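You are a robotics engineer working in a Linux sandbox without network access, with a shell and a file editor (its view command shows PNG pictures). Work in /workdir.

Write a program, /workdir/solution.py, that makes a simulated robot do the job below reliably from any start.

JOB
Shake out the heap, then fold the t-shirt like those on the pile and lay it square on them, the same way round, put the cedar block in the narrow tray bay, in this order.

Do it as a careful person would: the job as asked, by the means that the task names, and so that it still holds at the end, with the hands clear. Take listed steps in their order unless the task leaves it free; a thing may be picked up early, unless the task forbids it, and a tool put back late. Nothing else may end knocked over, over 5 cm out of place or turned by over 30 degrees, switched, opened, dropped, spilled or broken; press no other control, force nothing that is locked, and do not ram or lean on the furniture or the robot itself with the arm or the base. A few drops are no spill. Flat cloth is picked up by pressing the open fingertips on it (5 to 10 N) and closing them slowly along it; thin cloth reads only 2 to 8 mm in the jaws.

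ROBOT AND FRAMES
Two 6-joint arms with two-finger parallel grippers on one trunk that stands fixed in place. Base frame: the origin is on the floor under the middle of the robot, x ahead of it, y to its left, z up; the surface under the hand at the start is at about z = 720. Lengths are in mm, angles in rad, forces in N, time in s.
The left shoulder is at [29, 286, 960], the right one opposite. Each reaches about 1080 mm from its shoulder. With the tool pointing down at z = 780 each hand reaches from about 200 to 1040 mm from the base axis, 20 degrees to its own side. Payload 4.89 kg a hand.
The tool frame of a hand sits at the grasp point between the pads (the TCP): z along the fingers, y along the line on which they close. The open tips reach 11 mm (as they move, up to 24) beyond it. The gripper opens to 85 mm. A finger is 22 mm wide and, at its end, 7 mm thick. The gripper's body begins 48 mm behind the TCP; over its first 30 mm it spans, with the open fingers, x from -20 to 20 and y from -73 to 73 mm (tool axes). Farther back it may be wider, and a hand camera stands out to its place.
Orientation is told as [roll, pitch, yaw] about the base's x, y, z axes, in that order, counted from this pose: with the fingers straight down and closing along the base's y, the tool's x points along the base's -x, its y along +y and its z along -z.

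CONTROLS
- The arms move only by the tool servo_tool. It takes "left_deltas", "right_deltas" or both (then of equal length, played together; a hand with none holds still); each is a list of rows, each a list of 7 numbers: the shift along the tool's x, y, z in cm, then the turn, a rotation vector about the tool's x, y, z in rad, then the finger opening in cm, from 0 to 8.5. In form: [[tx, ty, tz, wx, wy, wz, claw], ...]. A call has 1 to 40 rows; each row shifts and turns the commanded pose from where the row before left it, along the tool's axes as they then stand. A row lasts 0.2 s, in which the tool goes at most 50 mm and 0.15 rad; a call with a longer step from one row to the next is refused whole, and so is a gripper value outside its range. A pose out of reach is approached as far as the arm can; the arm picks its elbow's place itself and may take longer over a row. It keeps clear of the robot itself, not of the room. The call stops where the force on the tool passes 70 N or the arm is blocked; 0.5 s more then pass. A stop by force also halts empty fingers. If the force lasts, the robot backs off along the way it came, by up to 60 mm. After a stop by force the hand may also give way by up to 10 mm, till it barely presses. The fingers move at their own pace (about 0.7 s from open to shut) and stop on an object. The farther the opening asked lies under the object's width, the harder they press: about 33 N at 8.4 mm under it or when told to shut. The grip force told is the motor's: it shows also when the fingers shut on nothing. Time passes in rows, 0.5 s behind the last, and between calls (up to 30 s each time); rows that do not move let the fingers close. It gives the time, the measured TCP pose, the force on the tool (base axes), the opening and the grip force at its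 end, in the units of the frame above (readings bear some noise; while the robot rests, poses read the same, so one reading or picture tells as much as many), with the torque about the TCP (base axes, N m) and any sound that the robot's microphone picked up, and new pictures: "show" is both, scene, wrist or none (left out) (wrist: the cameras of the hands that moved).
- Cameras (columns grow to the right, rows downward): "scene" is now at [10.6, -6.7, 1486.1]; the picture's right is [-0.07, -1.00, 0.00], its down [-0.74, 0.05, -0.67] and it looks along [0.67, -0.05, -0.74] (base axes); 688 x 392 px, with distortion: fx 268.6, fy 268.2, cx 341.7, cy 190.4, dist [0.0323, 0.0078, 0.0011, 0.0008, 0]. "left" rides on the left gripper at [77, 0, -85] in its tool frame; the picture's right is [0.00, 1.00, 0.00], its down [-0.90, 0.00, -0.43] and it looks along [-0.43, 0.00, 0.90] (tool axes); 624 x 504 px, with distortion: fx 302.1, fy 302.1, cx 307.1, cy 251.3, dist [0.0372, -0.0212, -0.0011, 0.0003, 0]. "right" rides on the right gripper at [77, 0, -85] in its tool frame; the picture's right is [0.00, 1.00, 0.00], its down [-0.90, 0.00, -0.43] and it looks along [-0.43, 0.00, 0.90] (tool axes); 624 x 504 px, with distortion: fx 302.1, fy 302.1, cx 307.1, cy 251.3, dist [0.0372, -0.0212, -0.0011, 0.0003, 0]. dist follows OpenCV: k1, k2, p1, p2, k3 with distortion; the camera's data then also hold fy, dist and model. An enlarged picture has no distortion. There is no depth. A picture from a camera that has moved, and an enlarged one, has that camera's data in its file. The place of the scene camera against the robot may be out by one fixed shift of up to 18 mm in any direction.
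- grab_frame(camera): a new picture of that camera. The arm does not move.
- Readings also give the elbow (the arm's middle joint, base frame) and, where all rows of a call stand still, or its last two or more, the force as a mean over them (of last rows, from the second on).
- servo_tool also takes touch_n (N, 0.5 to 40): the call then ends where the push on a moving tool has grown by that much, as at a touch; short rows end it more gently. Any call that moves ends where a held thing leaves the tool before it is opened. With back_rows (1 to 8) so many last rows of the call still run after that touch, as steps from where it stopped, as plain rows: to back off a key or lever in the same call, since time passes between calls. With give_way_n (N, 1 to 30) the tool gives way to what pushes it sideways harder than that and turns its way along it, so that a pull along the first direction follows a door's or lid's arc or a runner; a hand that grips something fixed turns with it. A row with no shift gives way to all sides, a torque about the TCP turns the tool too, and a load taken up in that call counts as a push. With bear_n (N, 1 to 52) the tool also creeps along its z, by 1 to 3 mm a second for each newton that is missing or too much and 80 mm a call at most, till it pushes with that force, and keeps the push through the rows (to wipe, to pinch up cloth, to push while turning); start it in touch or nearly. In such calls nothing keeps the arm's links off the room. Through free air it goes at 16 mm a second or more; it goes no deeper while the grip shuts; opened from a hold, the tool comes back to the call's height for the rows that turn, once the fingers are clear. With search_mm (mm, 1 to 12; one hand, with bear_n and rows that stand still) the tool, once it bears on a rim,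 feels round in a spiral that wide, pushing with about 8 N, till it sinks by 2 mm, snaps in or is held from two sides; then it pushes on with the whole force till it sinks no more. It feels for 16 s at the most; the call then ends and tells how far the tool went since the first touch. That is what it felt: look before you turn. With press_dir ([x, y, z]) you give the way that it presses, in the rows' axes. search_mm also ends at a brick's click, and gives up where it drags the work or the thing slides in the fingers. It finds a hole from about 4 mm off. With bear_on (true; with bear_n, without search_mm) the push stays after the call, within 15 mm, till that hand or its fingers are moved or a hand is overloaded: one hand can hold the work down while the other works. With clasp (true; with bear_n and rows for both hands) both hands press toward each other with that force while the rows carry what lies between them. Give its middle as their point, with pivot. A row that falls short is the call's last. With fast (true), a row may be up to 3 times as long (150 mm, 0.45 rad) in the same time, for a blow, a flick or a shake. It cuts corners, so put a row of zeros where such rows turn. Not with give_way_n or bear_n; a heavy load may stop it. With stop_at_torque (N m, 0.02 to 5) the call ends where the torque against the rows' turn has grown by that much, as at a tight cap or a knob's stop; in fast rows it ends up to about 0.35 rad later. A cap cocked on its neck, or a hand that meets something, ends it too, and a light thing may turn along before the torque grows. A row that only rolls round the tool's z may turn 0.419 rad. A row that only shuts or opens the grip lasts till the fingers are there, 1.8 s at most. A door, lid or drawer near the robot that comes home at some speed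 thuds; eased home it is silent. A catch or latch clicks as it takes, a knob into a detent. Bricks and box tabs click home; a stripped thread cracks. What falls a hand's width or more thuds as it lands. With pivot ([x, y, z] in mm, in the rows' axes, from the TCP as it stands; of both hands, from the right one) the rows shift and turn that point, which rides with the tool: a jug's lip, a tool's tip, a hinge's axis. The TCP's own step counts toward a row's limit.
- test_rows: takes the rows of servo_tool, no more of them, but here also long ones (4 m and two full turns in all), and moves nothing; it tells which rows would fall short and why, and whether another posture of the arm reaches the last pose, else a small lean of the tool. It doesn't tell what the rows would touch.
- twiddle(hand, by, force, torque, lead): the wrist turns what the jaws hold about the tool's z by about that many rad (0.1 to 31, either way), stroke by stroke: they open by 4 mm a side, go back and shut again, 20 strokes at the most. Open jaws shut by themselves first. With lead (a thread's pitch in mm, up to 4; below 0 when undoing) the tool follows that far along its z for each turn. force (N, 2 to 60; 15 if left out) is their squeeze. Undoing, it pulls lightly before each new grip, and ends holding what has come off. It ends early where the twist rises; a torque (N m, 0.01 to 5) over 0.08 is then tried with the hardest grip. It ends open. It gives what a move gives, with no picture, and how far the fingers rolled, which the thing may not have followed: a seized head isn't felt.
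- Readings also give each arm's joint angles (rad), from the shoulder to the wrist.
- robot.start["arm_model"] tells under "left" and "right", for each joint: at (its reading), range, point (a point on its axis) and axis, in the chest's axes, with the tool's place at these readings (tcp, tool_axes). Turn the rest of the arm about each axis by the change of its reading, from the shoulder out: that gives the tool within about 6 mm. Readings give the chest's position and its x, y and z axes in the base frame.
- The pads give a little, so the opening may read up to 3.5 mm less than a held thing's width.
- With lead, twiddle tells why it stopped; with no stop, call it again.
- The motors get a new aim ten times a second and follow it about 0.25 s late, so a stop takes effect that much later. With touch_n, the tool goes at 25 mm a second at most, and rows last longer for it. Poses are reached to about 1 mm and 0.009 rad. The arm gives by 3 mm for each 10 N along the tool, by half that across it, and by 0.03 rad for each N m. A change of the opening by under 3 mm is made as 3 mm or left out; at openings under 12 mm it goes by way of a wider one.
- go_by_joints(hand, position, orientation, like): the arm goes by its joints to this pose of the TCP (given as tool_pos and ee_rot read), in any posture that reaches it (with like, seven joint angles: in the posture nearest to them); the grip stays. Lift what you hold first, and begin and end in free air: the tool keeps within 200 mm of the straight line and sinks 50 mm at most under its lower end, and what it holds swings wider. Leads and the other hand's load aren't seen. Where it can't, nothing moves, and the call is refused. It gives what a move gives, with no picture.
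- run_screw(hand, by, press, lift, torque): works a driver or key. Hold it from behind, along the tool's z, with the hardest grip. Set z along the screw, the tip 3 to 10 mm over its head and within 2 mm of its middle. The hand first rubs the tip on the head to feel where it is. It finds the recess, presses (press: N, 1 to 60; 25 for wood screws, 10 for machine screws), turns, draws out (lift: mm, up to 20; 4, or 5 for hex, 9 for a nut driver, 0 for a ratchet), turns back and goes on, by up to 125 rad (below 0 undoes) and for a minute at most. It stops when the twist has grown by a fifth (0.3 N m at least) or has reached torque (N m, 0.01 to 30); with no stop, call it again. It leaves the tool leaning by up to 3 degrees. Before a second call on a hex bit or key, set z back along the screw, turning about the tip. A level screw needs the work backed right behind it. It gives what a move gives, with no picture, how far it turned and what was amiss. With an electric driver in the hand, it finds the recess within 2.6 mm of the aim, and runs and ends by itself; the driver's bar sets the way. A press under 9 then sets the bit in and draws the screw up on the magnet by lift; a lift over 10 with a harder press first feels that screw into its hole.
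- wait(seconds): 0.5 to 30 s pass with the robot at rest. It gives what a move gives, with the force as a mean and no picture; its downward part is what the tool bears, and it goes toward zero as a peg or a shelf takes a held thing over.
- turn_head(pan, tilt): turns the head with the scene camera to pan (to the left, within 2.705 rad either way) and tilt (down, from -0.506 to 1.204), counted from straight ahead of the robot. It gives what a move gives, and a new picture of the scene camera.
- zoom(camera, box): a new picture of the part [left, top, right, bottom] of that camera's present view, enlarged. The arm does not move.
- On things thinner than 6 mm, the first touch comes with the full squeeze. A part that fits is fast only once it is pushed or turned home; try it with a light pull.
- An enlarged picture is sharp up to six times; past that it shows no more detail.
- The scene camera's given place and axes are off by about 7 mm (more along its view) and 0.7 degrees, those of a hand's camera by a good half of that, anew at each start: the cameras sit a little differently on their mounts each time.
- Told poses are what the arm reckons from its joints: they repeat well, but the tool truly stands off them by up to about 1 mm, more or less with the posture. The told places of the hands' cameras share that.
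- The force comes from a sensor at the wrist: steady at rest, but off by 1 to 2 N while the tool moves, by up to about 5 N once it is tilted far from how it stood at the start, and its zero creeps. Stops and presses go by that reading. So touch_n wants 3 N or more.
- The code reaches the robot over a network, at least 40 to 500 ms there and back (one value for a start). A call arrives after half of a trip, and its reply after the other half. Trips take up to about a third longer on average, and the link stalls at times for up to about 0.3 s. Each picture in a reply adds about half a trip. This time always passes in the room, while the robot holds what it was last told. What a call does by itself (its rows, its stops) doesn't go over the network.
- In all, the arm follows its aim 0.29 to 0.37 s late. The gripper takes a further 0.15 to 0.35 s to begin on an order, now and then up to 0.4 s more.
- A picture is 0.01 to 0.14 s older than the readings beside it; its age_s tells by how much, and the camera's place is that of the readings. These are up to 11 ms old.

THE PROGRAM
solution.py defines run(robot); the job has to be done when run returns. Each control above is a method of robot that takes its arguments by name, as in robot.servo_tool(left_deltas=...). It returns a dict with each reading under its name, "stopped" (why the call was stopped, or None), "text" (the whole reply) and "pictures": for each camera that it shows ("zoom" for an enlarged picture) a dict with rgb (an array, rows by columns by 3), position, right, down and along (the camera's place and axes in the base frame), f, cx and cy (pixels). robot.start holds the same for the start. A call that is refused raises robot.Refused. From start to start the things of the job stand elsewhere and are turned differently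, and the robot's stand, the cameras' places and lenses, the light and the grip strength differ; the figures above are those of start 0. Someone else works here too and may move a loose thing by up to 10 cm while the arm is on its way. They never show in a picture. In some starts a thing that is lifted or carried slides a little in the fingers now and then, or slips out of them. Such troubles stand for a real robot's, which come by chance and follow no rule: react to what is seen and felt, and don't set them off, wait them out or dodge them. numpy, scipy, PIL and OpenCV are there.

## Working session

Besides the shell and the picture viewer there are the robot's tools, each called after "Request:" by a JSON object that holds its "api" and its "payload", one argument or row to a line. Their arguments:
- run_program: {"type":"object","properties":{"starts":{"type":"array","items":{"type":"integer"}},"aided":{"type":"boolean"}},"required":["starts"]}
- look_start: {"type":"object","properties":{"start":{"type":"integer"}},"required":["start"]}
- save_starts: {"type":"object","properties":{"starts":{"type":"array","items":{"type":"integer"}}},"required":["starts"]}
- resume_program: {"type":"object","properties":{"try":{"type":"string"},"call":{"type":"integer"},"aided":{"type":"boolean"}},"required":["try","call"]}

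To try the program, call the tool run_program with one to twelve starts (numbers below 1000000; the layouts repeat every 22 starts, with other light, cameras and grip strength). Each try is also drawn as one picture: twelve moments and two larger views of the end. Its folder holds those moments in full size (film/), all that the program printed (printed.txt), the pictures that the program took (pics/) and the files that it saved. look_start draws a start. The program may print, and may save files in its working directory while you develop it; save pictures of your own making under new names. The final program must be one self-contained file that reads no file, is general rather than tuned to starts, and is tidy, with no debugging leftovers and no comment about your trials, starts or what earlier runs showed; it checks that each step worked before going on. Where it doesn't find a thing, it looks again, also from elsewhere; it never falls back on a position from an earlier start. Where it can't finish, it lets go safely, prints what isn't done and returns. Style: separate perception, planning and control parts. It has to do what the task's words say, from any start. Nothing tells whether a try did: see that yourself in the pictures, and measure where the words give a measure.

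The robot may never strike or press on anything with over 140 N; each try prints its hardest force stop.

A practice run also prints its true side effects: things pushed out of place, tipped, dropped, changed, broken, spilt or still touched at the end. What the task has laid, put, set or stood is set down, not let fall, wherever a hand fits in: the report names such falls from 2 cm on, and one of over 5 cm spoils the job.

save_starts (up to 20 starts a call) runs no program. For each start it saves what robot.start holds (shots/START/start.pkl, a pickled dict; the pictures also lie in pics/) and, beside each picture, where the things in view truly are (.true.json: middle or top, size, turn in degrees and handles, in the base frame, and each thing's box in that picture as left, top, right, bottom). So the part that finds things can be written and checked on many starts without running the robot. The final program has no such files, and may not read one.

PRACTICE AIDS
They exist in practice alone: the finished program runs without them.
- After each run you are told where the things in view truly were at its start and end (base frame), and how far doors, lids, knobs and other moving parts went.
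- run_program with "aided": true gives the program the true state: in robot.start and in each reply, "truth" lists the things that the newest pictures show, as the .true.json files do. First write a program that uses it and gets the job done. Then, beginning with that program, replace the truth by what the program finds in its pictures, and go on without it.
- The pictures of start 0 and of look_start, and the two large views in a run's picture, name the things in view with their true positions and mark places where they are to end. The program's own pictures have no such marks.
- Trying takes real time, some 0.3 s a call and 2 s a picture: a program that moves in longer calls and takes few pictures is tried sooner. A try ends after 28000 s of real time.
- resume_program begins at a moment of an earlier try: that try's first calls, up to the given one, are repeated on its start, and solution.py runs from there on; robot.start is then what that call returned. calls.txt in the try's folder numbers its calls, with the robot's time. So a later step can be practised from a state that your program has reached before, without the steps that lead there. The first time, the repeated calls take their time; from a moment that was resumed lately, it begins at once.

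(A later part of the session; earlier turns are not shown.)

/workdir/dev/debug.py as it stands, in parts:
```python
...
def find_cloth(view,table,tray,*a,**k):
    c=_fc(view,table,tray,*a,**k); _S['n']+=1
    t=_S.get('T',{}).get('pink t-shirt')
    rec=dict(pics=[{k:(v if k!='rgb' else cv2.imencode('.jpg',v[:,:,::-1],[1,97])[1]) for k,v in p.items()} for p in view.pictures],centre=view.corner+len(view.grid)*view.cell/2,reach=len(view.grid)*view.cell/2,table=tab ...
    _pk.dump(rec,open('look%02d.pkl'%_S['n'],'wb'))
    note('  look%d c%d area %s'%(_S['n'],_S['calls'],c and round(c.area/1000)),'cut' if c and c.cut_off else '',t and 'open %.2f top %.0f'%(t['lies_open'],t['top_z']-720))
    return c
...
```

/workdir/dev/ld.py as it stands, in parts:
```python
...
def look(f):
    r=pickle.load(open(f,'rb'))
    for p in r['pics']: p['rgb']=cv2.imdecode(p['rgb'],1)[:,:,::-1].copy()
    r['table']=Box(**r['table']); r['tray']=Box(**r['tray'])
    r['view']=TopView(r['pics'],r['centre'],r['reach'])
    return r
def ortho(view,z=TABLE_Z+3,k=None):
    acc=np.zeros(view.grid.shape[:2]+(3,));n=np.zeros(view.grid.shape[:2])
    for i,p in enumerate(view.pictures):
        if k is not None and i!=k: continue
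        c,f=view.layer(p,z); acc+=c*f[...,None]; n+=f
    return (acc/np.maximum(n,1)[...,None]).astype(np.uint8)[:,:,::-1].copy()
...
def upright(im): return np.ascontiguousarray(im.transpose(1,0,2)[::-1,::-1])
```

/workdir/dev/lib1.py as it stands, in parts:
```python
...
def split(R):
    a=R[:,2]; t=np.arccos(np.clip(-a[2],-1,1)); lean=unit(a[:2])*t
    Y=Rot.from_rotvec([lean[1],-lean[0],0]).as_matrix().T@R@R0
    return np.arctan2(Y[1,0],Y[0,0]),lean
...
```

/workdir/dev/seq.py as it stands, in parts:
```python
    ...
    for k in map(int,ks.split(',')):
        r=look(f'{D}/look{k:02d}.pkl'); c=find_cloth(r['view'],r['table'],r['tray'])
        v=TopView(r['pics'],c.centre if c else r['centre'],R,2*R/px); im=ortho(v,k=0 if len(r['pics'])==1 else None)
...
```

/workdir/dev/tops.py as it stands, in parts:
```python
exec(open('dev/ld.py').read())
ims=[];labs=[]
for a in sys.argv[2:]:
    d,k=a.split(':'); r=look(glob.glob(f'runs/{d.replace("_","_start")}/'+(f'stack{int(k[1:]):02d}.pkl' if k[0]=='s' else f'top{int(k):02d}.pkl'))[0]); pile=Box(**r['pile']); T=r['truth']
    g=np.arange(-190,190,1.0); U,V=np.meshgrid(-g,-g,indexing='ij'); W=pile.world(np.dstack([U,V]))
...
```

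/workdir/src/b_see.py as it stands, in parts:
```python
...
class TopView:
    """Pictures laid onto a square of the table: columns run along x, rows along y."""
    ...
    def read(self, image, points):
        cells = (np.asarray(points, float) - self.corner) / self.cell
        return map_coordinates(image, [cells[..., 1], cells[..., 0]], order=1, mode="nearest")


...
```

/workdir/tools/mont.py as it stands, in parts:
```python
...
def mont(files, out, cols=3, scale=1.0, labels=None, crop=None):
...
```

Request:
{"api": "run_program", "payload": {
  "starts": [23,24,25,26,27,28,29,30,31,32,34,42]
}}

```text
start 23: the program ran to its end; ended at 323 s after 144 calls; force stops 0; side effects: none; picture: runs/018_start23/film.png
truly, at the start (base frame, mm): pink t-shirt middle [718.0, 52.0, 755.0], its own corners (two of the hem, then the upper outer ends) [[665.0, 112.0, 722.0], [731.0, 72.0, 721.0], [661.0, -29.0, 721.0], [727.0, 147.0, 723.0]], the middle of its top edge [745.0, -50.0, 721.0], 17% lying open; cedar block middle [428.0, 141.0, 731.0], turned -16.0 degrees; narrow tray bay top [870.0, -337.0, 724.0], turned -50.0 degrees
truly, at the end (base frame, mm): pink t-shirt middle [736.0, 114.0, 726.0], its own corners (two of the hem, then the upper outer ends) [[464.0, 11.0, 725.0], [513.0, 213.0, 739.0], [878.0, 144.0, 726.0], [817.0, -125.0, 726.0]], the middle of its top edge [957.0, 105.0, 723.0], 75% lying open; cedar block middle [428.0, 141.0, 731.0], turned -16.0 degrees; narrow tray bay top [885.0, -340.0, 724.0], turned -50.0 degrees; folded pink t-shirt middle [1011.0, -228.0, 755.0], turned -49.0 degrees; folded black t-shirt middle [1021.0, -230.0, 734.0], turned -50.0 degrees; white clothes tray middle [995.0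, -248.0, 728.0], turned -50.0 degrees
this attempt at the shirt ends: a hand fell short of its pose
this attempt at the shirt ends: a hand fell short of its pose
not done: the shirt is not on the pile, and the block is not in the bay
the hands stay short of their rest: a hand fell short of its pose

start 24: the program ran to its end; ended at 423 s after 188 calls; force stops 0; side effects: none; picture: runs/018_start24/film.png
truly, at the start (base frame, mm): pink t-shirt middle [775.0, 147.0, 755.0], its own corners (two of the hem, then the upper outer ends) [[770.0, 66.0, 722.0], [752.0, 142.0, 721.0], [873.0, 164.0, 721.0], [702.0, 86.0, 723.0]], the middle of its top edge [828.0, 238.0, 721.0], 17% lying open; cedar block middle [645.0, 402.0, 731.0], turned -89.0 degrees; narrow tray bay top [649.0, -405.0, 724.0], turned -91.0 degrees; folded pink t-shirt middle [818.0, -404.0, 755.0], turned -90.0 degrees; white clothes tray middle [793.0, -407.0, 728.0], turned -91.0 degrees; folded black t-shirt middle [824.0, -408.0, 734.0], turned -92.0 degrees
truly, at the end (base frame, mm): pink t-shirt middle [795.0, -396.0, 781.0], its own corners (two of the hem, then the upper outer ends) [[914.0, -331.0, 775.0], [879.0, -464.0, 770.0], [828.0, -433.0, 787.0], [833.0, -349.0, 784.0]], the middle of its top edge [925.0, -385.0, 767.0], 26% lying open; cedar block middle [652.0, -322.0, 735.0], turned -91.0 degrees; narrow tray bay top [649.0, -395.0, 724.0], turned -91.0 degrees
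the block is tried again after: stopped in row 23 (right hand): the held thing left the tool; the commanded pose is now the measured one

start 25: the program ran to its end; ended at 724 s after 325 calls; force stops 0; side effects: none; picture: runs/018_start25/film.png
truly, at the start (base frame, mm): pink t-shirt middle [795.0, 129.0, 755.0], its own corners (two of the hem, then the upper outer ends) [[800.0, 210.0, 722.0], [818.0, 134.0, 721.0], [697.0, 112.0, 721.0], [868.0, 190.0, 723.0]], the middle of its top edge [742.0, 38.0, 721.0], 17% lying open; cedar block middle [642.0, 394.0, 731.0], turned -75.0 degrees; narrow tray bay top [681.0, -364.0, 724.0], turned -66.0 degrees; folded pink t-shirt middle [834.0, -292.0, 755.0], turned -66.0 degrees; white clothes tray middle [812.0, -306.0, 728.0], turned -66.0 degrees; folded black t-shirt middle [842.0, -293.0, 734.0], turned -67.0 degrees
truly, at the end (base frame, mm): pink t-shirt middle [823.0, -302.0, 780.0], its own corners (two of the hem, then the upper outer ends) [[875.0, -186.0, 771.0], [935.0, -334.0, 770.0], [841.0, -341.0, 778.0], [831.0, -288.0, 785.0]], the middle of its top edge [940.0, -244.0, 767.0], 29% lying open; cedar block middle [683.0, -364.0, 735.0], turned -67.0 degrees; narrow tray bay top [683.0, -365.0, 724.0], turned -66.0 degrees
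this attempt at the shirt ends: the shirt could not be spread flat

start 26: the program ran to its end; ended at 908 s after 371 calls; force stops 0; side effects: none; picture: runs/018_start26/film.png
truly, at the start (base frame, mm): pink t-shirt middle [656.0, 15.0, 755.0], its own corners (two of the hem, then the upper outer ends) [[710.0, -45.0, 722.0], [644.0, -4.0, 721.0], [714.0, 97.0, 721.0], [648.0, -79.0, 723.0]], the middle of its top edge [629.0, 117.0, 721.0], 17% lying open; cedar block middle [392.0, 63.0, 731.0], turned -57.0 degrees; narrow tray bay top [934.0, -423.0, 724.0], turned -56.0 degrees
truly, at the end (base frame, mm): pink t-shirt middle [1060.0, -335.0, 781.0], its own corners (two of the hem, then the upper outer ends) [[1082.0, -211.0, 776.0], [1176.0, -322.0, 773.0], [1103.0, -334.0, 772.0], [1033.0, -294.0, 780.0]], the middle of its top edge [1146.0, -259.0, 767.0], 25% lying open; cedar block middle [935.0, -414.0, 735.0], turned -56.0 degrees; narrow tray bay top [933.0, -419.0, 724.0], turned -56.0 degrees

start 27: the program ran to its end; ended at 447 s after 205 calls; force stops 0; side effects: none; picture: runs/018_start27/film.png
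truly, at the start (base frame, mm): pink t-shirt middle [645.0, 79.0, 755.0], its own corners (two of the hem, then the upper outer ends) [[650.0, 160.0, 722.0], [668.0, 84.0, 721.0], [547.0, 62.0, 721.0], [718.0, 140.0, 723.0]], the middle of its top edge [592.0, -12.0, 721.0], 17% lying open; cedar block middle [503.0, 328.0, 731.0], turned -110.0 degrees; narrow tray bay top [505.0, -324.0, 724.0], turned -112.0 degrees; folded pink t-shirt middle [663.0, -384.0, 755.0], turned -112.0 degrees; white clothes tray middle [638.0, -378.0, 728.0], turned -112.0 degrees
truly, at the end (base frame, mm): pink t-shirt middle [650.0, -379.0, 780.0], its own corners (two of the hem, then the upper outer ends) [[750.0, -342.0, 777.0], [675.0, -499.0, 766.0], [650.0, -421.0, 771.0], [693.0, -397.0, 776.0]], the middle of its top edge [776.0, -421.0, 768.0], 31% lying open; cedar block middle [503.0, 328.0, 731.0], turned -110.0 degrees; narrow tray bay top [506.0, -323.0, 724.0], turned -113.0 degrees; folded pink t-shirt middle [663.0, -385.0, 755.0], turned -112.0 degrees; white clothes tray middle [638.0, -379.0, 728.0], turned -113.0 degrees; folded black t-shirt middle [668.0, -390.0, 734.0], turned -114.0 degrees
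the block is tried again after: the block is not where it was
the block is tried again after: the block is not where it was
the block is tried again after: the block is not where it was
the block is tried again after: the block is not where it was
the block is tried again after: the block is not where it was
the block is tried again after: the block is not where it was
the block is tried again after: the block is not where it was
not done: the block is not in the narrow bay

start 28: the program ran to its end; ended at 521 s after 214 calls; force stops 0; side effects: none; picture: runs/018_start28/film.png
truly, at the start (base frame, mm): pink t-shirt middle [683.0, 88.0, 755.0], its own corners (two of the hem, then the upper outer ends) [[629.0, 148.0, 722.0], [696.0, 107.0, 721.0], [625.0, 6.0, 721.0], [692.0, 182.0, 723.0]], the middle of its top edge [710.0, -14.0, 721.0], 17% lying open; cedar block middle [422.0, 153.0, 731.0], turned -31.0 degrees; narrow tray bay top [905.0, -363.0, 724.0], turned -40.0 degrees
truly, at the end (base frame, mm): pink t-shirt middle [990.0, -248.0, 781.0], its own corners (two of the hem, then the upper outer ends) [[998.0, -127.0, 767.0], [1101.0, -222.0, 775.0], [1037.0, -283.0, 774.0], [965.0, -183.0, 781.0]], the middle of its top edge [1055.0, -155.0, 767.0], 27% lying open; cedar block middle [906.0, -358.0, 735.0], turned -39.0 degrees; narrow tray bay top [905.0, -361.0, 724.0], turned -39.0 degrees

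start 29: the program ran to its end; ended at 759 s after 347 calls; force stops 0; side effects: none; picture: runs/018_start29/film.png
truly, at the start (base frame, mm): pink t-shirt middle [873.0, -202.0, 755.0], its own corners (two of the hem, then the upper outer ends) [[793.0, -195.0, 722.0], [869.0, -179.0, 721.0], [886.0, -301.0, 721.0], [815.0, -127.0, 723.0]], the middle of its top edge [964.0, -257.0, 722.0], 17% lying open; cedar block middle [538.0, 309.0, 731.0], turned -67.0 degrees; narrow tray bay top [537.0, -489.0, 724.0], turned -93.0 degrees; folded pink t-shirt middle [706.0, -494.0, 755.0], turned -92.0 degrees; white clothes tray middle [681.0, -496.0, 728.0], turned -93.0 degrees; folded black t-shirt middle [712.0, -501.0, 734.0], turned -94.0 degrees
truly, at the end (base frame, mm): pink t-shirt middle [685.0, -488.0, 781.0], its own corners (two of the hem, then the upper outer ends) [[804.0, -419.0, 774.0], [793.0, -546.0, 772.0], [701.0, -561.0, 776.0], [694.0, -484.0, 783.0]], the middle of its top edge [795.0, -490.0, 769.0], 25% lying open; cedar block middle [542.0, -483.0, 735.0], turned -93.0 degrees; narrow tray bay top [540.0, -485.0, 724.0], turned -93.0 degrees; folded pink t-shirt middle [709.0, -491.0, 755.0], turned -92.0 degrees; white clothes tray middle [684.0, -493.0, 728.0], turned -93.0 degrees; folded black t-shirt middle [715.0, -498.0, 734.0], turned -94.0 degrees
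this attempt at the shirt ends: the shirt could not be spread flat
not done: the shirt is on the pile, but does not lie as neatly as asked

start 30: the program ran to its end; ended at 707 s after 319 calls; force stops 0; side effects: none; picture: runs/018_start30/film.png
truly, at the start (base frame, mm): pink t-shirt middle [745.0, 79.0, 755.0], its own corners (two of the hem, then the upper outer ends) [[750.0, 160.0, 722.0], [768.0, 84.0, 721.0], [647.0, 62.0, 721.0], [818.0, 140.0, 723.0]], the middle of its top edge [692.0, -12.0, 721.0], 17% lying open; cedar block middle [616.0, 349.0, 731.0], turned -87.0 degrees; narrow tray bay top [586.0, -313.0, 724.0], turned -98.0 degrees; folded pink t-shirt middle [754.0, -332.0, 755.0], turned -97.0 degrees; folded black t-shirt middle [759.0, -342.0, 734.0], turned -98.0 degrees; white clothes tray middle [728.0, -332.0, 728.0], turned -98.0 degrees
truly, at the end (base frame, mm): pink t-shirt middle [757.0, 113.0, 725.0], its own corners (two of the hem, then the upper outer ends) [[543.0, -115.0, 723.0], [601.0, 217.0, 727.0], [870.0, 270.0, 734.0], [910.0, -81.0, 721.0]], the middle of its top edge [964.0, 165.0, 722.0], 84% lying open; cedar block middle [616.0, 349.0, 731.0], turned -87.0 degrees; narrow tray bay top [586.0, -313.0, 724.0], turned -98.0 degrees; folded pink t-shirt middle [754.0, -332.0, 755.0], turned -97.0 degrees; white clothes tray middle [728.0, -332.0, 728.0], turned -98.0 degrees; folded black t-shirt middle [759.0, -342.0, 734.0], turned -98.0 degrees
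this attempt at the shirt ends: the shirt could not be spread flat
this attempt at the shirt ends: the shirt could not be spread flat
not done: the shirt is not on the pile, and the block is not in the bay

start 31: the program ran to its end; ended at 347 s after 158 calls; force stops 0; side effects: none; picture: runs/018_start31/film.png
truly, at the start (base frame, mm): pink t-shirt middle [725.0, 97.0, 755.0], its own corners (two of the hem, then the upper outer ends) [[720.0, 16.0, 722.0], [702.0, 92.0, 721.0], [823.0, 114.0, 721.0], [652.0, 36.0, 723.0]], the middle of its top edge [778.0, 188.0, 721.0], 17% lying open; cedar block middle [584.0, 314.0, 731.0], turned -57.0 degrees; narrow tray bay top [608.0, -334.0, 724.0], turned -89.0 degrees; folded pink t-shirt middle [776.0, -329.0, 755.0], turned -89.0 degrees; white clothes tray middle [751.0, -332.0, 728.0], turned -89.0 degrees; folded black t-shirt middle [784.0, -332.0, 734.0], turned -90.0 degrees
truly, at the end (base frame, mm): pink t-shirt middle [760.0, -330.0, 781.0], its own corners (two of the hem, then the upper outer ends) [[851.0, -245.0, 769.0], [857.0, -389.0, 769.0], [810.0, -395.0, 777.0], [798.0, -295.0, 789.0]], the middle of its top edge [882.0, -321.0, 769.0], 26% lying open; cedar block middle [609.0, -330.0, 735.0], turned -89.0 degrees; narrow tray bay top [609.0, -332.0, 724.0], turned -89.0 degrees; folded pink t-shirt middle [778.0, -325.0, 755.0], turned -88.0 degrees; white clothes tray middle [753.0, -329.0, 728.0], turned -89.0 degrees; folded black t-shirt middle [786.0, -328.0, 734.0], turned -90.0 degrees

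start 32: the program ran to its end; ended at 399 s after 158 calls; force stops 0; side effects: none; picture: runs/018_start32/film.png
truly, at the start (base frame, mm): pink t-shirt middle [725.0, 97.0, 755.0], its own corners (two of the hem, then the upper outer ends) [[720.0, 16.0, 722.0], [702.0, 92.0, 721.0], [823.0, 114.0, 721.0], [652.0, 36.0, 723.0]], the middle of its top edge [778.0, 188.0, 721.0], 17% lying open; cedar block middle [579.0, 345.0, 731.0], turned -55.0 degrees; narrow tray bay top [604.0, -338.0, 724.0], turned -95.0 degrees; folded pink t-shirt middle [772.0, -350.0, 755.0], turned -95.0 degrees
truly, at the end (base frame, mm): pink t-shirt middle [752.0, -349.0, 781.0], its own corners (two of the hem, then the upper outer ends) [[837.0, -310.0, 776.0], [829.0, -408.0, 767.0], [779.0, -428.0, 786.0], [787.0, -300.0, 777.0]], the middle of its top edge [871.0, -350.0, 767.0], 26% lying open; cedar block middle [607.0, -336.0, 735.0], turned -97.0 degrees; narrow tray bay top [606.0, -338.0, 724.0], turned -96.0 degrees; folded pink t-shirt middle [773.0, -351.0, 755.0], turned -95.0 degrees; white clothes tray middle [749.0, -352.0, 728.0], turned -96.0 degrees; folded black t-shirt middle [779.0, -360.0, 734.0], turned -96.0 degrees

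start 34: the program ran to its end; ended at 650 s after 301 calls; force stops 0; side effects: none; picture: runs/018_start34/film.png
truly, at the start (base frame, mm): pink t-shirt middle [775.0, -114.0, 755.0], its own corners (two of the hem, then the upper outer ends) [[694.0, -109.0, 722.0], [771.0, -91.0, 721.0], [790.0, -213.0, 721.0], [715.0, -40.0, 723.0]], the middle of its top edge [867.0, -167.0, 722.0], 17% lying open; cedar block middle [443.0, 393.0, 731.0], turned -99.0 degrees; narrow tray bay top [443.0, -394.0, 724.0], turned -88.0 degrees; folded pink t-shirt middle [612.0, -383.0, 755.0], turned -87.0 degrees; folded black t-shirt middle [622.0, -385.0, 734.0], turned -88.0 degrees; white clothes tray middle [587.0, -388.0, 728.0], turned -88.0 degrees
truly, at the end (base frame, mm): pink t-shirt middle [599.0, -385.0, 780.0], its own corners (two of the hem, then the upper outer ends) [[685.0, -308.0, 770.0], [684.0, -444.0, 772.0], [633.0, -457.0, 784.0], [605.0, -372.0, 770.0]], the middle of its top edge [723.0, -371.0, 767.0], 29% lying open; cedar block middle [445.0, -392.0, 735.0], turned -88.0 degrees; narrow tray bay top [444.0, -392.0, 724.0], turned -88.0 degrees; folded pink t-shirt middle [612.0, -382.0, 755.0], turned -87.0 degrees; white clothes tray middle [587.0, -387.0, 728.0], turned -88.0 degrees; folded black t-shirt middle [622.0, -384.0, 734.0], turned -88.0 degrees
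spreading goes on after: a hand fell short of its pose
spreading goes on after: a hand fell short of its pose
spreading goes on after: a hand fell short of its pose
spreading goes on after: a hand fell short of its pose
spreading goes on after: a hand fell short of its pose
this attempt at the shirt ends: the shirt could not be spread flat
spreading goes on after: a hand fell short of its pose

start 42: the program ran to its end; ended at 473 s after 221 calls; force stops 0; side effects: none; picture: runs/018_start42/film.png
truly, at the start (base frame, mm): pink t-shirt middle [842.0, -203.0, 755.0], its own corners (two of the hem, then the upper outer ends) [[761.0, -197.0, 722.0], [838.0, -180.0, 721.0], [856.0, -302.0, 721.0], [783.0, -129.0, 723.0]], the middle of its top edge [933.0, -258.0, 722.0], 17% lying open; cedar block middle [521.0, 281.0, 731.0], turned -106.0 degrees; narrow tray bay top [529.0, -479.0, 724.0], turned -100.0 degrees; folded pink t-shirt middle [696.0, -505.0, 755.0], turned -100.0 degrees; white clothes tray middle [670.0, -504.0, 728.0], turned -100.0 degrees; folded black t-shirt middle [701.0, -518.0, 734.0], turned -101.0 degrees
truly, at the end (base frame, mm): pink t-shirt middle [675.0, -501.0, 779.0], its own corners (two of the hem, then the upper outer ends) [[777.0, -471.0, 771.0], [745.0, -593.0, 767.0], [675.0, -538.0, 783.0], [673.0, -480.0, 783.0]], the middle of its top edge [805.0, -500.0, 767.0], 29% lying open; cedar block middle [543.0, -477.0, 735.0], turned -99.0 degrees; narrow tray bay top [533.0, -477.0, 724.0], turned -101.0 degrees; folded pink t-shirt middle [697.0, -504.0, 755.0], turned -100.0 degrees; white clothes tray middle [674.0, -504.0, 728.0], turned -101.0 degrees; folded black t-shirt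 middle [702.0, -517.0, 734.0], turned -101.0 degrees
```

```bash
cd /workdir; python3 dev/brief.py 018
```

```text
23: [1:a29] f3.8 HEAP TAIL [2:a52] TAIL [3:a88] AWAY s547 [4:a92] f.23 c.20 AWAY s376 [5:a113] f.12P c.25 TIP TAIL [6:a59] AWAY s568 [7:a110] f.41 c.08 TIP TAIL [8:a78] AWAY s532 [9:a131] f.69 c.05 HEM s334 ptF CHG [10:a77] s325 [11:a164] f.12 flaw16 flaw16 SIDE <this attempt at the shirt ends: a hand fell short of its pose> PUT <this attempt at the shirt ends: a hand fell short of its pose> PUT <not done: the shirt is not on the pile, and the block is not in the bay> <the hands stay short of their rest: a hand fell short of its pose> <end c144 t323 r2602>
24: [1:a28] f4.3 HEAP TAIL [2:a59] TAIL [3:a72] AWAY s521 [4:a122] f.92 c.07 AWAY s528 [5:a125] f.82 c.04 HEM s334 ptT [6:a157] f.17 flaw23 AWAY s407 [7:a115] f.05 c.12 HEM s334 ptT [8:a164] f.12 flaw16 flaw16 SIDE [9:a130] SIDE [10:a90] strip 470x193 fill0.99 out10 CROSS [11:a45] packet 241x195 fill0.97 out3 TRAY LAY <STACK over 18 out 8 print 12 top None> PUT TRAY BLK BLK <the block is tried again after: stopped in row 23 (right hand): the held thing left the tool; the commanded po> <end c188 t423 r2672>
25: [1:a28] f4.2 HEAP TAIL [2:a48] TAIL [3:a72] AWAY s568 [4:a112] f.24 c.12 TIP TAIL [5:a77] AWAY s529 [6:a66] f.03 c.97 TIP TAIL [7:a80] AWAY s570 [8:a117] f.14 c.05 AWAY s509 [9:a128] f.74 c.07 HEM s342 ptF CHG [10:a86] s344 [11:a147] f.35 AWAY s420 [12:a154] f.25 flaw60 c.16 HEM s351 ptT [13:a152] f.26 flaw57 AWAY s407 [14:a147] f.33 c.18 HEM s349 ptT [15:a152] f.27 flaw74 AWAY s485 <this attempt at the shirt ends: the shirt could not be spread flat> PUT [16:a157] f.18 flaw53 AWAY s533 [17:a133] f.66 c.05 HEM s345 ptT [18:a167] f.11 flaw19 flaw19 SLIDE [19:a170] f.11 flaw16 SIDE [20:a138] SIDE [21:a98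] strip 480x205 fill1.00 out7 CROSS [22:a49] packet 244x205 fill0.99 out7 TRAY LAY <STACK over 10 out 6 print 5 top None> PUT TRAY BLK BLK <end c325 t724 r4259>
26: [1:a29] f3.9 HEAP TAIL [2:a42] TAIL [3:a72] AWAY s506 [4:a102] f.65 c.12 AWAY s541 [5:a130] f.72 c.06 HEM s327 ptF CHG [6:a100] s323 [7:a161] f.14 flaw8 flaw8 SIDE [8:a133] SIDE [9:a93] strip 469x200 fill0.99 out12 CROSS [10:a48] packet 229x213 fill0.97 out12 TRAY LAY <STACK over 20 out 15 print 11 top None> OFF PUT TRAY [11:a28] f3.9 HEAP TAIL [12:a52] TAIL [13:a62] AWAY s525 [14:a92] f.15 c.15 TIP TAIL [15:a71] AWAY s570 [16:a114] f.23 c.05 AWAY s505 [17:a125] f.84 c.06 HEM s328 ptT [18:a159] f.16 flaw23 AWAY s425 [19:a148] f.31 c.11 HEM s334 ptT [20:a161] f.15 flaw30 AWAY s427 [21:a156] f.21 flaw47 c.11 HEM s332 ptT [22:a163] f.12 flaw24 flaw24 SIDE [23:a127] SIDE [24:a89] strip 453x199 fill0.99 out9 CROSS [25:a44] packet 226x202 fill0.95 out3 TRAY LAY <STACK over 7 out 6 print 14 top None> PUT TRAY BLK <end c371 t908 r4977>
27: [1:a23] f7.8 HEAP TAIL [2:a46] TAIL [3:a66] AWAY s570 [4:a110] f.32 c.06 AWAY s542 [5:a124] f.85 c.08 HEM s333 ptF CHG [6:a96] s321 [7:a161] f.12 flaw13 flaw13 SIDE [8:a134] SIDE [9:a96] strip 468x208 fill0.99 out9 CROSS [10:a49] packet 234x213 fill0.98 out8 TRAY LAY <STACK over 13 out 8 print 8 top None> PUT TRAY BLK <the block is tried again after: the block is not where it was> BLK <the block is tried again after: the block is not where it was> BLK <the block is tried again after: the block is not where it was> BLK <the block is tried again after: the block is not where it was> BLK <the block is tried again after: the block is not where it was> BLK <the block is tried again after: the block is not where it was> BLK <the block is tried again after: the block is not where it was>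 <not done: the block is not in the narrow bay> <end c205 t447 r2472>
28: [1:a28] f4.2 HEAP TAIL [2:a53] TAIL [3:a72] AWAY s538 [4:a120] f.13 c.09 TIP TAIL [5:a78] AWAY s529 [6:a129] f.74 c.05 AWAY s554 [7:a132] f.66 c.07 HEM s337 ptF CHG [8:a83] s345 [9:a153] f.20 flaw36 AWAY s505 [10:a136] f.60 c.05 HEM s324 ptT [11:a165] f.11 flaw11 flaw11 SIDE [12:a132] SIDE [13:a93] strip 473x197 fill1.00 out10 CROSS [14:a47] packet 234x206 fill0.98 out4 TRAY LAY <STACK over 15 out 12 print 18 top None> PUT TRAY BLK <end c214 t520 r3187>
29: [1:a29] f3.4 HEAP TAIL [2:a54] TAIL [3:a73] AWAY s549 [4:a90] f.25 c.19 AWAY s380 [5:a120] f.93 c.24 HEM s331 ptT [6:a149] f.29P HEM s351 ptT [7:a147] f.33P HEM s333 ptT [8:a145] f.34P HEM s354 ptF CHG [9:a73] s362 [10:a137] f.54 AWAY s456 [11:a140] f.49 c.15 HEM s339 ptT [12:a160] f.17 flaw38 AWAY s445 [13:a143] f.47 c.07 HEM s346 ptT <this attempt at the shirt ends: the shirt could not be spread flat> PUT [14:a158] f.19 flaw36 AWAY s465 [15:a150] f.27 flaw56 c.12 HEM s342 ptT [16:a159] f.17 flaw33 AWAY s452 [17:a143] f.47 c.08 HEM s338 ptT [18:a162] f.14 flaw28 AWAY s434 [19:a143] f.46 c.08 HEM s344 ptT [20:a163] f.13 flaw23 flaw23 SIDE [21:a129] SIDE [22:a90] strip 457x197 fill1.00 out25 CROSS [23:a43] packet 232x197 fill0.95 out5 TRAY LAY <STACK over 13 out 11 print 151 top None> PUT TRAY <not done: the shirt is on the pile, but does not lie as neatly as asked> BLK <end c347 t759 r4404>
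30: [1:a28] f4.4 HEAP TAIL [2:a47] TAIL [3:a46] AWAY s524 [4:a77] f.15 c.54 TIP TAIL [5:a75] AWAY s544 [6:a97] f.96 c.13 AWAY s379 [7:a119] f.99 c.18 HEM s337 ptT [8:a141] f.43 AWAY s411 [9:a146] f.37 c.19 HEM s357 ptT [10:a152] f.28 flaw58 AWAY s436 [11:a152] f.28 flaw61 c.13 HEM s352 ptT [12:a155] f.24 flaw42 AWAY s448 [13:a138] f.54 c.14 HEM s346 ptT <this attempt at the shirt ends: the shirt could not be spread flat> PUT [14:a157] f.21 flaw32 AWAY s444 [15:a150] f.32 c.13 HEM s351 ptT [16:a154] f.24 flaw42 AWAY s438 [17:a150] f.32 c.15 HEM s353 ptT [18:a155] f.24 flaw43 AWAY s438 [19:a146] f.37 c.18 HEM s360 ptT [20:a148] f.32 AWAY s445 [21:a148] f.35 c.18 HEM s358 ptT [22:a153] f.27 flaw56 AWAY s445 [23:a146] f.36 c.20 HEM s355 ptT <this attempt at the shirt ends: the shirt could not be spread flat> PUT <not done: the shirt is not on the pile, and the block is not in the bay> <end c319 t707 r4581>
31: [1:a28] f4.4 HEAP TAIL [2:a56] TAIL [3:a68] AWAY s559 [4:a108] f.49P c.11 AWAY s561 [5:a131] f.68 c.05 HEM s340 ptT [6:a163] f.14 flaw9 flaw9 SIDE [7:a130] SIDE [8:a90] strip 478x191 fill0.98 out10 CROSS [9:a45] packet 239x193 fill0.98 out6 TRAY LAY <STACK over 10 out 8 print 10 top None> PUT TRAY BLK BLK <end c158 t347 r2120>
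32: [1:a28] f4.3 HEAP TAIL [2:a57] TAIL [3:a68] AWAY s539 [4:a128] f.77 c.04 AWAY s555 [5:a135] f.62 c.03 HEM s344 ptT [6:a166] f.11 flaw7 flaw7 SIDE [7:a133] SIDE [8:a95] strip 484x199 fill0.98 out8 CROSS [9:a48] packet 239x203 fill0.99 out7 TRAY LAY <STACK over 10 out 9 print 9 top None> PUT TRAY BLK BLK <end c158 t399 r2377>
34: [1:a29] f3.6 HEAP TAIL [2:a44] TAIL [3:a63] AWAY s542 [4:a98] f.95 c.11 HEM s338 ptF CHG [5:a85] s341 <spreading goes on after: a hand fell short of its pose> PUT [6:a143] f.40 AWAY s400 [7:a128] f.80 c.12 HEM s352 ptT <spreading goes on after: a hand fell short of its pose> PUT [8:a153] f.25 flaw29 HEM s337 ptT <spreading goes on after: a hand fell short of its pose> PUT [9:a158] f.20 flaw19 AWAY s419 [10:a140] f.51 c.10 HEM s345 ptT <spreading goes on after: a hand fell short of its pose> PUT [11:a157] f.21 flaw29 AWAY s420 [12:a142] f.48 c.06 HEM s332 ptT <spreading goes on after: a hand fell short of its pose> PUT [13:a157] f.20 flaw26 AWAY s396 <this attempt at the shirt ends: the shirt could not be spread flat> PUT [14:a147] f.34 AWAY s471 [15:a117] f.02 c.10 HEM s332 ptT <spreading goes on after: a hand fell short of its pose> PUT [16:a167] f.11 flaw11 flaw11 SIDE [17:a132] SIDE [18:a96] strip 475x203 fill1.00 out8 CROSS [19:a49] packet 241x209 fill0.98 out6 TRAY LAY <STACK over 9 out 7 print 6 top None> PUT TRAY BLK BLK <end c301 t650 r3877>
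42: [1:a30] f3.3 HEAP TAIL [2:a48] TAIL [3:a86] AWAY s569 [4:a94] f.09 c.13 AWAY s377 [5:a117] f.02P c.22 HEM s342 ptF CHG [6:a86] s355 [7:a140] f.46 HEM s346 ptT [8:a143] f.39 HEM s344 ptT [9:a145] f.37 AWAY s446 [10:a119] f.00 c.09 HEM s330 ptT [11:a164] f.13 flaw10 flaw10 SIDE [12:a136] SIDE [13:a101] strip 475x216 fill0.99 out9 CROSS [14:a51] packet 236x219 fill0.98 out6 TRAY LAY <STACK over 13 out 8 print 15 top None> PUT TRAY BLK <end c221 t473 r3074>
```

```bash
cd /workdir; python3 dev/seq.py 6 380 270 018_30:6,7,8,9,10,11 018_29:4,5,6,7,8,10 018_29:11,12,13,14,19,20 018_25:9,11,12,13,15,16 018_42:4,5,7,8,9,10
```

```text
(no output)
```

View /workdir/v/l.png

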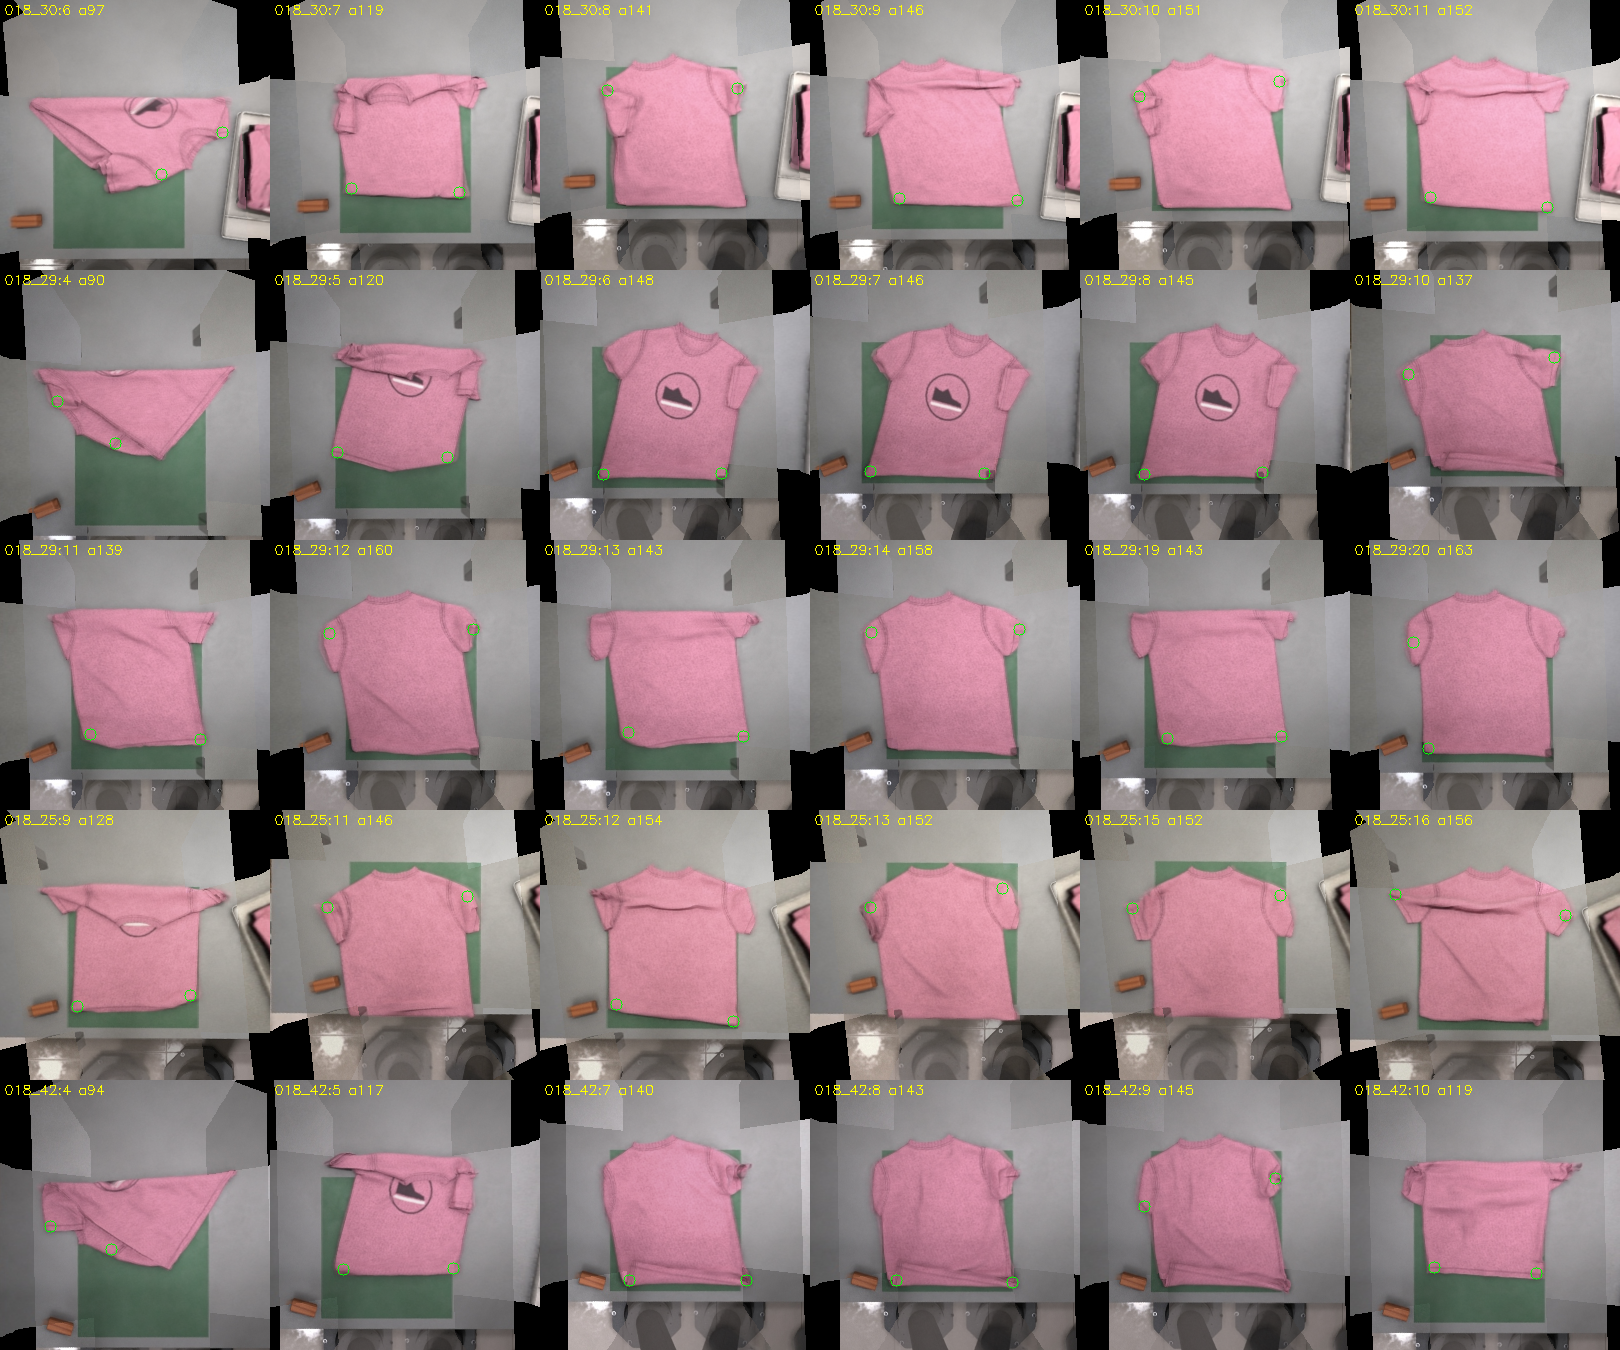

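```bash
cd /workdir; cat > dev/big.py <<'EOF'
# usage: big.py cols radius px RUN_START:n,n ...  each look from its first picture alone, contrast raised
exec(open('dev/ld.py').read())
ims=[];labs=[]; R=float(sys.argv[2]); px=float(sys.argv[3])
for a in sys.argv[4:]:
    d,ks=a.split(':'); D=f'runs/{d.replace("_","_start")}'
    for k in map(int,ks.split(',')):
        r=look(f'{D}/look{k:02d}.pkl'); c=find_cloth(r['view'],r['table'],r['tray'])
        v=TopView(r['pics'],c.centre,R,2*R/px); im=ortho(v,k=0).astype(np.float32)
        im=np.clip(im+1.8*(cv2.GaussianBlur(im,(0,0),1.0)-cv2.GaussianBlur(im,(0,0),7)),0,255).astype(np.uint8)
        ims.append(upright(im)); labs.append(f"{d}:{k}")
mont(ims,'v/l.png',int(sys.argv[1]),1.0,labs)
EOF
python3 dev/big.py 3 300 520 018_30:7,8,11 018_29:5,6,12
```

```text
(no output)
```

View /workdir/v/l.png

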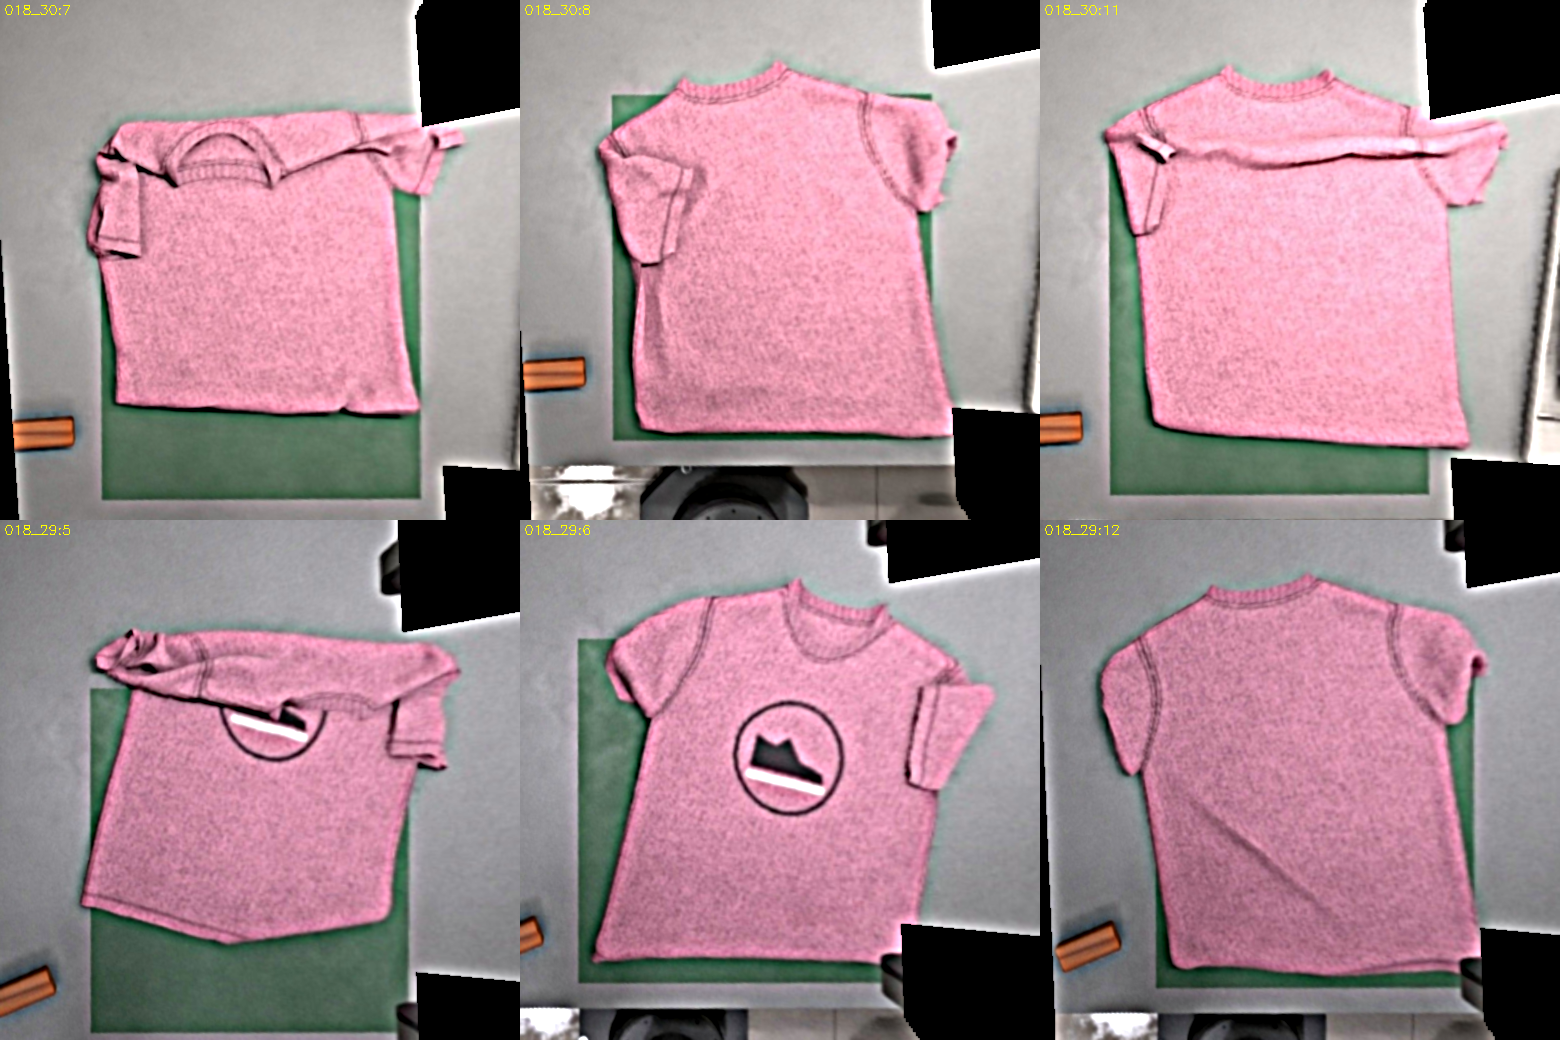

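```bash
cd /workdir; tail -22 runs/018_start23/log.txt | cut -c1-200; tail -22 runs/018_start23/moves.txt | cut -c1-420; echo; grep -B3 -A3 -m1 "goes on" runs/018_start34/log.txt | cut -c1-200; head -3 runs/018_start34/log.txt | cut -c1-300; c=$(grep -B1 -m1 "goes on" runs/018_start34/log.txt | head -1 | sed -E 's/.* c([0-9]+) .*/\1/'); awk -v c=$c '$1>=c && $1<=c+4' runs/018_start34/moves.txt | cut -c1-450; echo; grep -A12 -m1 "  block " runs/018_start27/log.txt | tail -12 | cut -c1-200
```

```text
  span 334
  print toward False
> change_hands c113 t251 r2148
  look10 c119 area 77  None
  pinch {'l': (4.0, [474.0, 55.0], 0.0), 'r': (4.3, [778.0, -14.0], 0.0)}
  span 325
> lay_toward_robot c128 t281 r2356
  look11 c134 area 164  None
  flat 0.122 [962.  91.] 170 print False
  flaw 16
  flaw 16
> fold_side c134 t297 r2435
  pinch {'r': (3.2, [556.0, 320.0], 0.3), 'l': (6.5, [897.0, 297.0], 0.0)}
this attempt at the shirt ends: a hand fell short of its pose
> put_down c142 t320 r2598
> return_tray c142 t320 r2598
this attempt at the shirt ends: a hand fell short of its pose
> put_down c143 t322 r2600
> return_tray c143 t322 r2600
not done: the shirt is not on the pile, and the block is not in the bay
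the hands stay short of their rest: a hand fell short of its pose
end c144 t323 r2602
117 t264.2 n18 L[621, 252, 1159] F[0.4, 0.0, 0.2] o85.3 g0 R[652, 2, 1161] F[-0.4, -0.4, -0.1] o85.3 g0 
120 t268.4 n15 L[472, 56, 812] F[0.9, -0.2, 0.2] o36.4 g0 R[778, -12, 811] F[-1.0, 0.2, -0.1] o36.0 g0 
121 t270.1 n5 L[474, 55, 745] F[0.2, 0.0, 5.9] o36.7 g0 R[778, -14, 745] F[-0.8, -0.1, 4.2] o36.4 g0 
122 t271.6 n1 L[475, 55, 746] F[0.7, 0.4, 7.7] o4.0 g38 R[779, -13, 746] F[-0.7, 0.2, 5.7] o4.3 g39 
123 t276.3 n20 L[808, 263, 1225] F[2.1, -1.5, 0.6] o4.0 g39 R[743, -45, 1226] F[-1.0, 1.1, 0.4] o4.0 g38 
124 t277.7 n3 L[809, 271, 1226] F[2.3, -3.7, 1.0] o4.0 g39 R[742, -54, 1225] F[-0.7, 2.3, 0.2] o4.0 g38 stopped in row 2 (right hand): the force on the tool changed by as much as was asked; the 
125 t278.6 n1 L[808, 268, 1225] F[2.5, -2.4, 0.2] o4.0 g39 R[742, -50, 1225] F[-1.5, 1.8, 0.4] o4.0 g39 
126 t281.1 n8 L[808, 268, 1226] F[1.9, -1.8, 0.5] o4.0 g39 R[743, -50, 1226] F[-1.4, 1.5, 0.2] o4.0 g39 
129 t286.2 n20 L[551, 320, 754] F[2.6, -2.3, 1.9] o4.0 g39 R[487, 1, 752] F[-2.6, 2.7, 0.4] o4.0 g39 
130 t287.7 n1 L[551, 320, 753] F[2.8, -1.4, 1.9] o25.9 g0 R[487, 0, 752] F[-2.6, 1.2, 1.1] o25.9 g0 
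131 t289.6 n2 L[528, 326, 822] F[2.6, -1.6, 1.8] o25.9 g0 R[463, 5, 822] F[-2.2, 1.3, 1.0] o25.9 g0 
132 t296.7 n31 L[734, 239, 1160] F[0.5, -1.1, 0.3] o85.3 g0 R[759, -8, 1161] F[-1.4, 0.1, -0.4] o85.3 g0 
135 t302.2 n16 L[896, 298, 815] F[0.5, -0.4, 0.5] o36.7 g0 R[556, 321, 815] F[-1.0, 0.3, 0.1] o36.4 g0 
136 t304.1 n5 L[897, 296, 747] F[-1.4, -1.3, 9.2] o37.1 g1 R[556, 320, 746] F[-0.6, -0.4, 3.9] o36.7 g1 
137 t305.6 n1 L[897, 296, 747] F[-1.2, -0.1, 8.4] o35.6 g1 R[556, 320, 746] F[-0.6, -0.4, 6.1] o36.7 g1 
138 t311.2 n1 L[898, 296, 748] F[0.5, -1.1, 9.0] o6.5 g13 R[556, 320, 747] F[-2.3, -2.0, 7.9] o3.2 g38 
139 t314.5 n12 L[874, 150, 750] F[0.4, 0.5, 5.4] o6.1 g11 R[532, 221, 749] F[-2.6, 0.4, 5.8] o2.9 g39 
140 t316.9 n1 L[874, 150, 751] F[1.3, 1.1, 2.5] o25.9 g0 R[532, 221, 752] F[-1.4, -0.1, 3.8] o26.3 g0 
141 t318.6 n2 L[871, 136, 777] F[1.4, 0.9, 0.5] o25.9 g0 R[521, 208, 771] F[-1.3, 1.5, 0.0] o25.9 g0 right hand out of reach, approached as far as the arm can: row 1 (row 1: the arm would meet the other arm; short by 5.0 mm and 0.0 rad)
142 t320.4 n20 L[871, 134, 804] F[0.2, 0.4, 0.1] o25.9 g0 R[521, 208, 777] F[-1.5, 0.9, -0.1] o25.9 g0 right hand out of reach, approached as far as the arm can: row 1 (row 1: the arm would meet the other arm; short by 25.0 mm and 0.0 rad)
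143 t321.9 n20 L[871, 134, 818] F[0.7, 0.7, 0.5] o85.3 g0 R[521, 208, 789] F[-2.4, 0.5, -0.3] o85.3 g0 right hand out of reach, approached as far as the arm can: row 1 (row 1: the arm would meet the other arm; short by 14.0 mm and 0.0 rad)
144 t322.8 n14 L[871, 134, 830] F[1.4, 1.4, 0.3] o85.3 g0 R[521, 208, 791] F[-2.4, 1.1, 0.0] o85.3 g0 right hand out of reach, approached as far as the arm can: row 1 (row 1: the arm would meet the other arm; short by 39.0 mm and 0.0 rad)

  pinch {'l': (6.8, [429.0, 17.0], 0.0), 'r': (7.3, [746.0, 14.0], 0.0)}
  span 341
> lay_toward_robot c71 t154 r1220
spreading goes on after: a hand fell short of its pose
> put_down c72 t159 r1268
  look6 c77 area 143  None
  flat 0.405 [879. 100.] 175 print False
> __init__ c0 t0 r0
  tray [ 587. -386.] a3 350x245 pile [ 609. -384.] a4 234x209 None
  cal {'left': [0.9, -5.1, 8.4, 1.0, -0.9, -1.9], 'right': [6.3, 2.4, 5.7, 3.5, 5.5, 0.7]} mat [583. 148.] 395 365 work [873. 123.] 3.14
72 t158.7 n20 L[459, 294, 798] F[1.5, 0.2, 0.5] o4.3 g33 R[443, -47, 782] F[2.5, -1.4, 1.4] o3.5 g33 left hand out of reach, approached as far as the arm can: row 19 (row 19: the arm would meet the robot's body; short by 23.0 mm and 0.0 rad)
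73 t160.4 n1 L[458, 294, 798] F[1.1, 1.8, 0.7] o49.7 g0 R[443, -47, 782] F[1.7, -3.0, 2.2] o50.0 g0 
74 t161.3 n2 L[456, 294, 800] F[1.7, 1.3, 0.8] o49.7 g0 R[418, -47, 806] F[2.4, -2.3, 2.2] o50.0 g0 left hand out of reach, approached as far as the arm can: row 1 (row 1: the arm would meet the robot's body; short by 32.0 mm and 0.0 rad)
75 t168.3 n30 L[629, 248, 1160] F[0.4, 0.1, -0.8] o85.3 g0 R[660, -2, 1158] F[-0.3, 0.2, 0.7] o84.8 g0 

> take c150 t344 r2351
the block is tried again after: the block is not where it was
> set_down c152 t347 r2355
  top2 tray [ 639. -379.] a-23 350x245 pile [ 665. -387.] a-24 228x207 shirt None
  block [502. 329.] a70 65x27 None
> take c158 t359 r2369
the block is tried again after: the block is not where it was
> set_down c160 t363 r2374
  top3 tray [ 639. -379.] a-23 350x245 pile [ 665. -387.] a-24 228x207 shirt None
  block [501. 330.] a70 65x28 None
> take c166 t375 r2389
the block is tried again after: the block is not where it was
```

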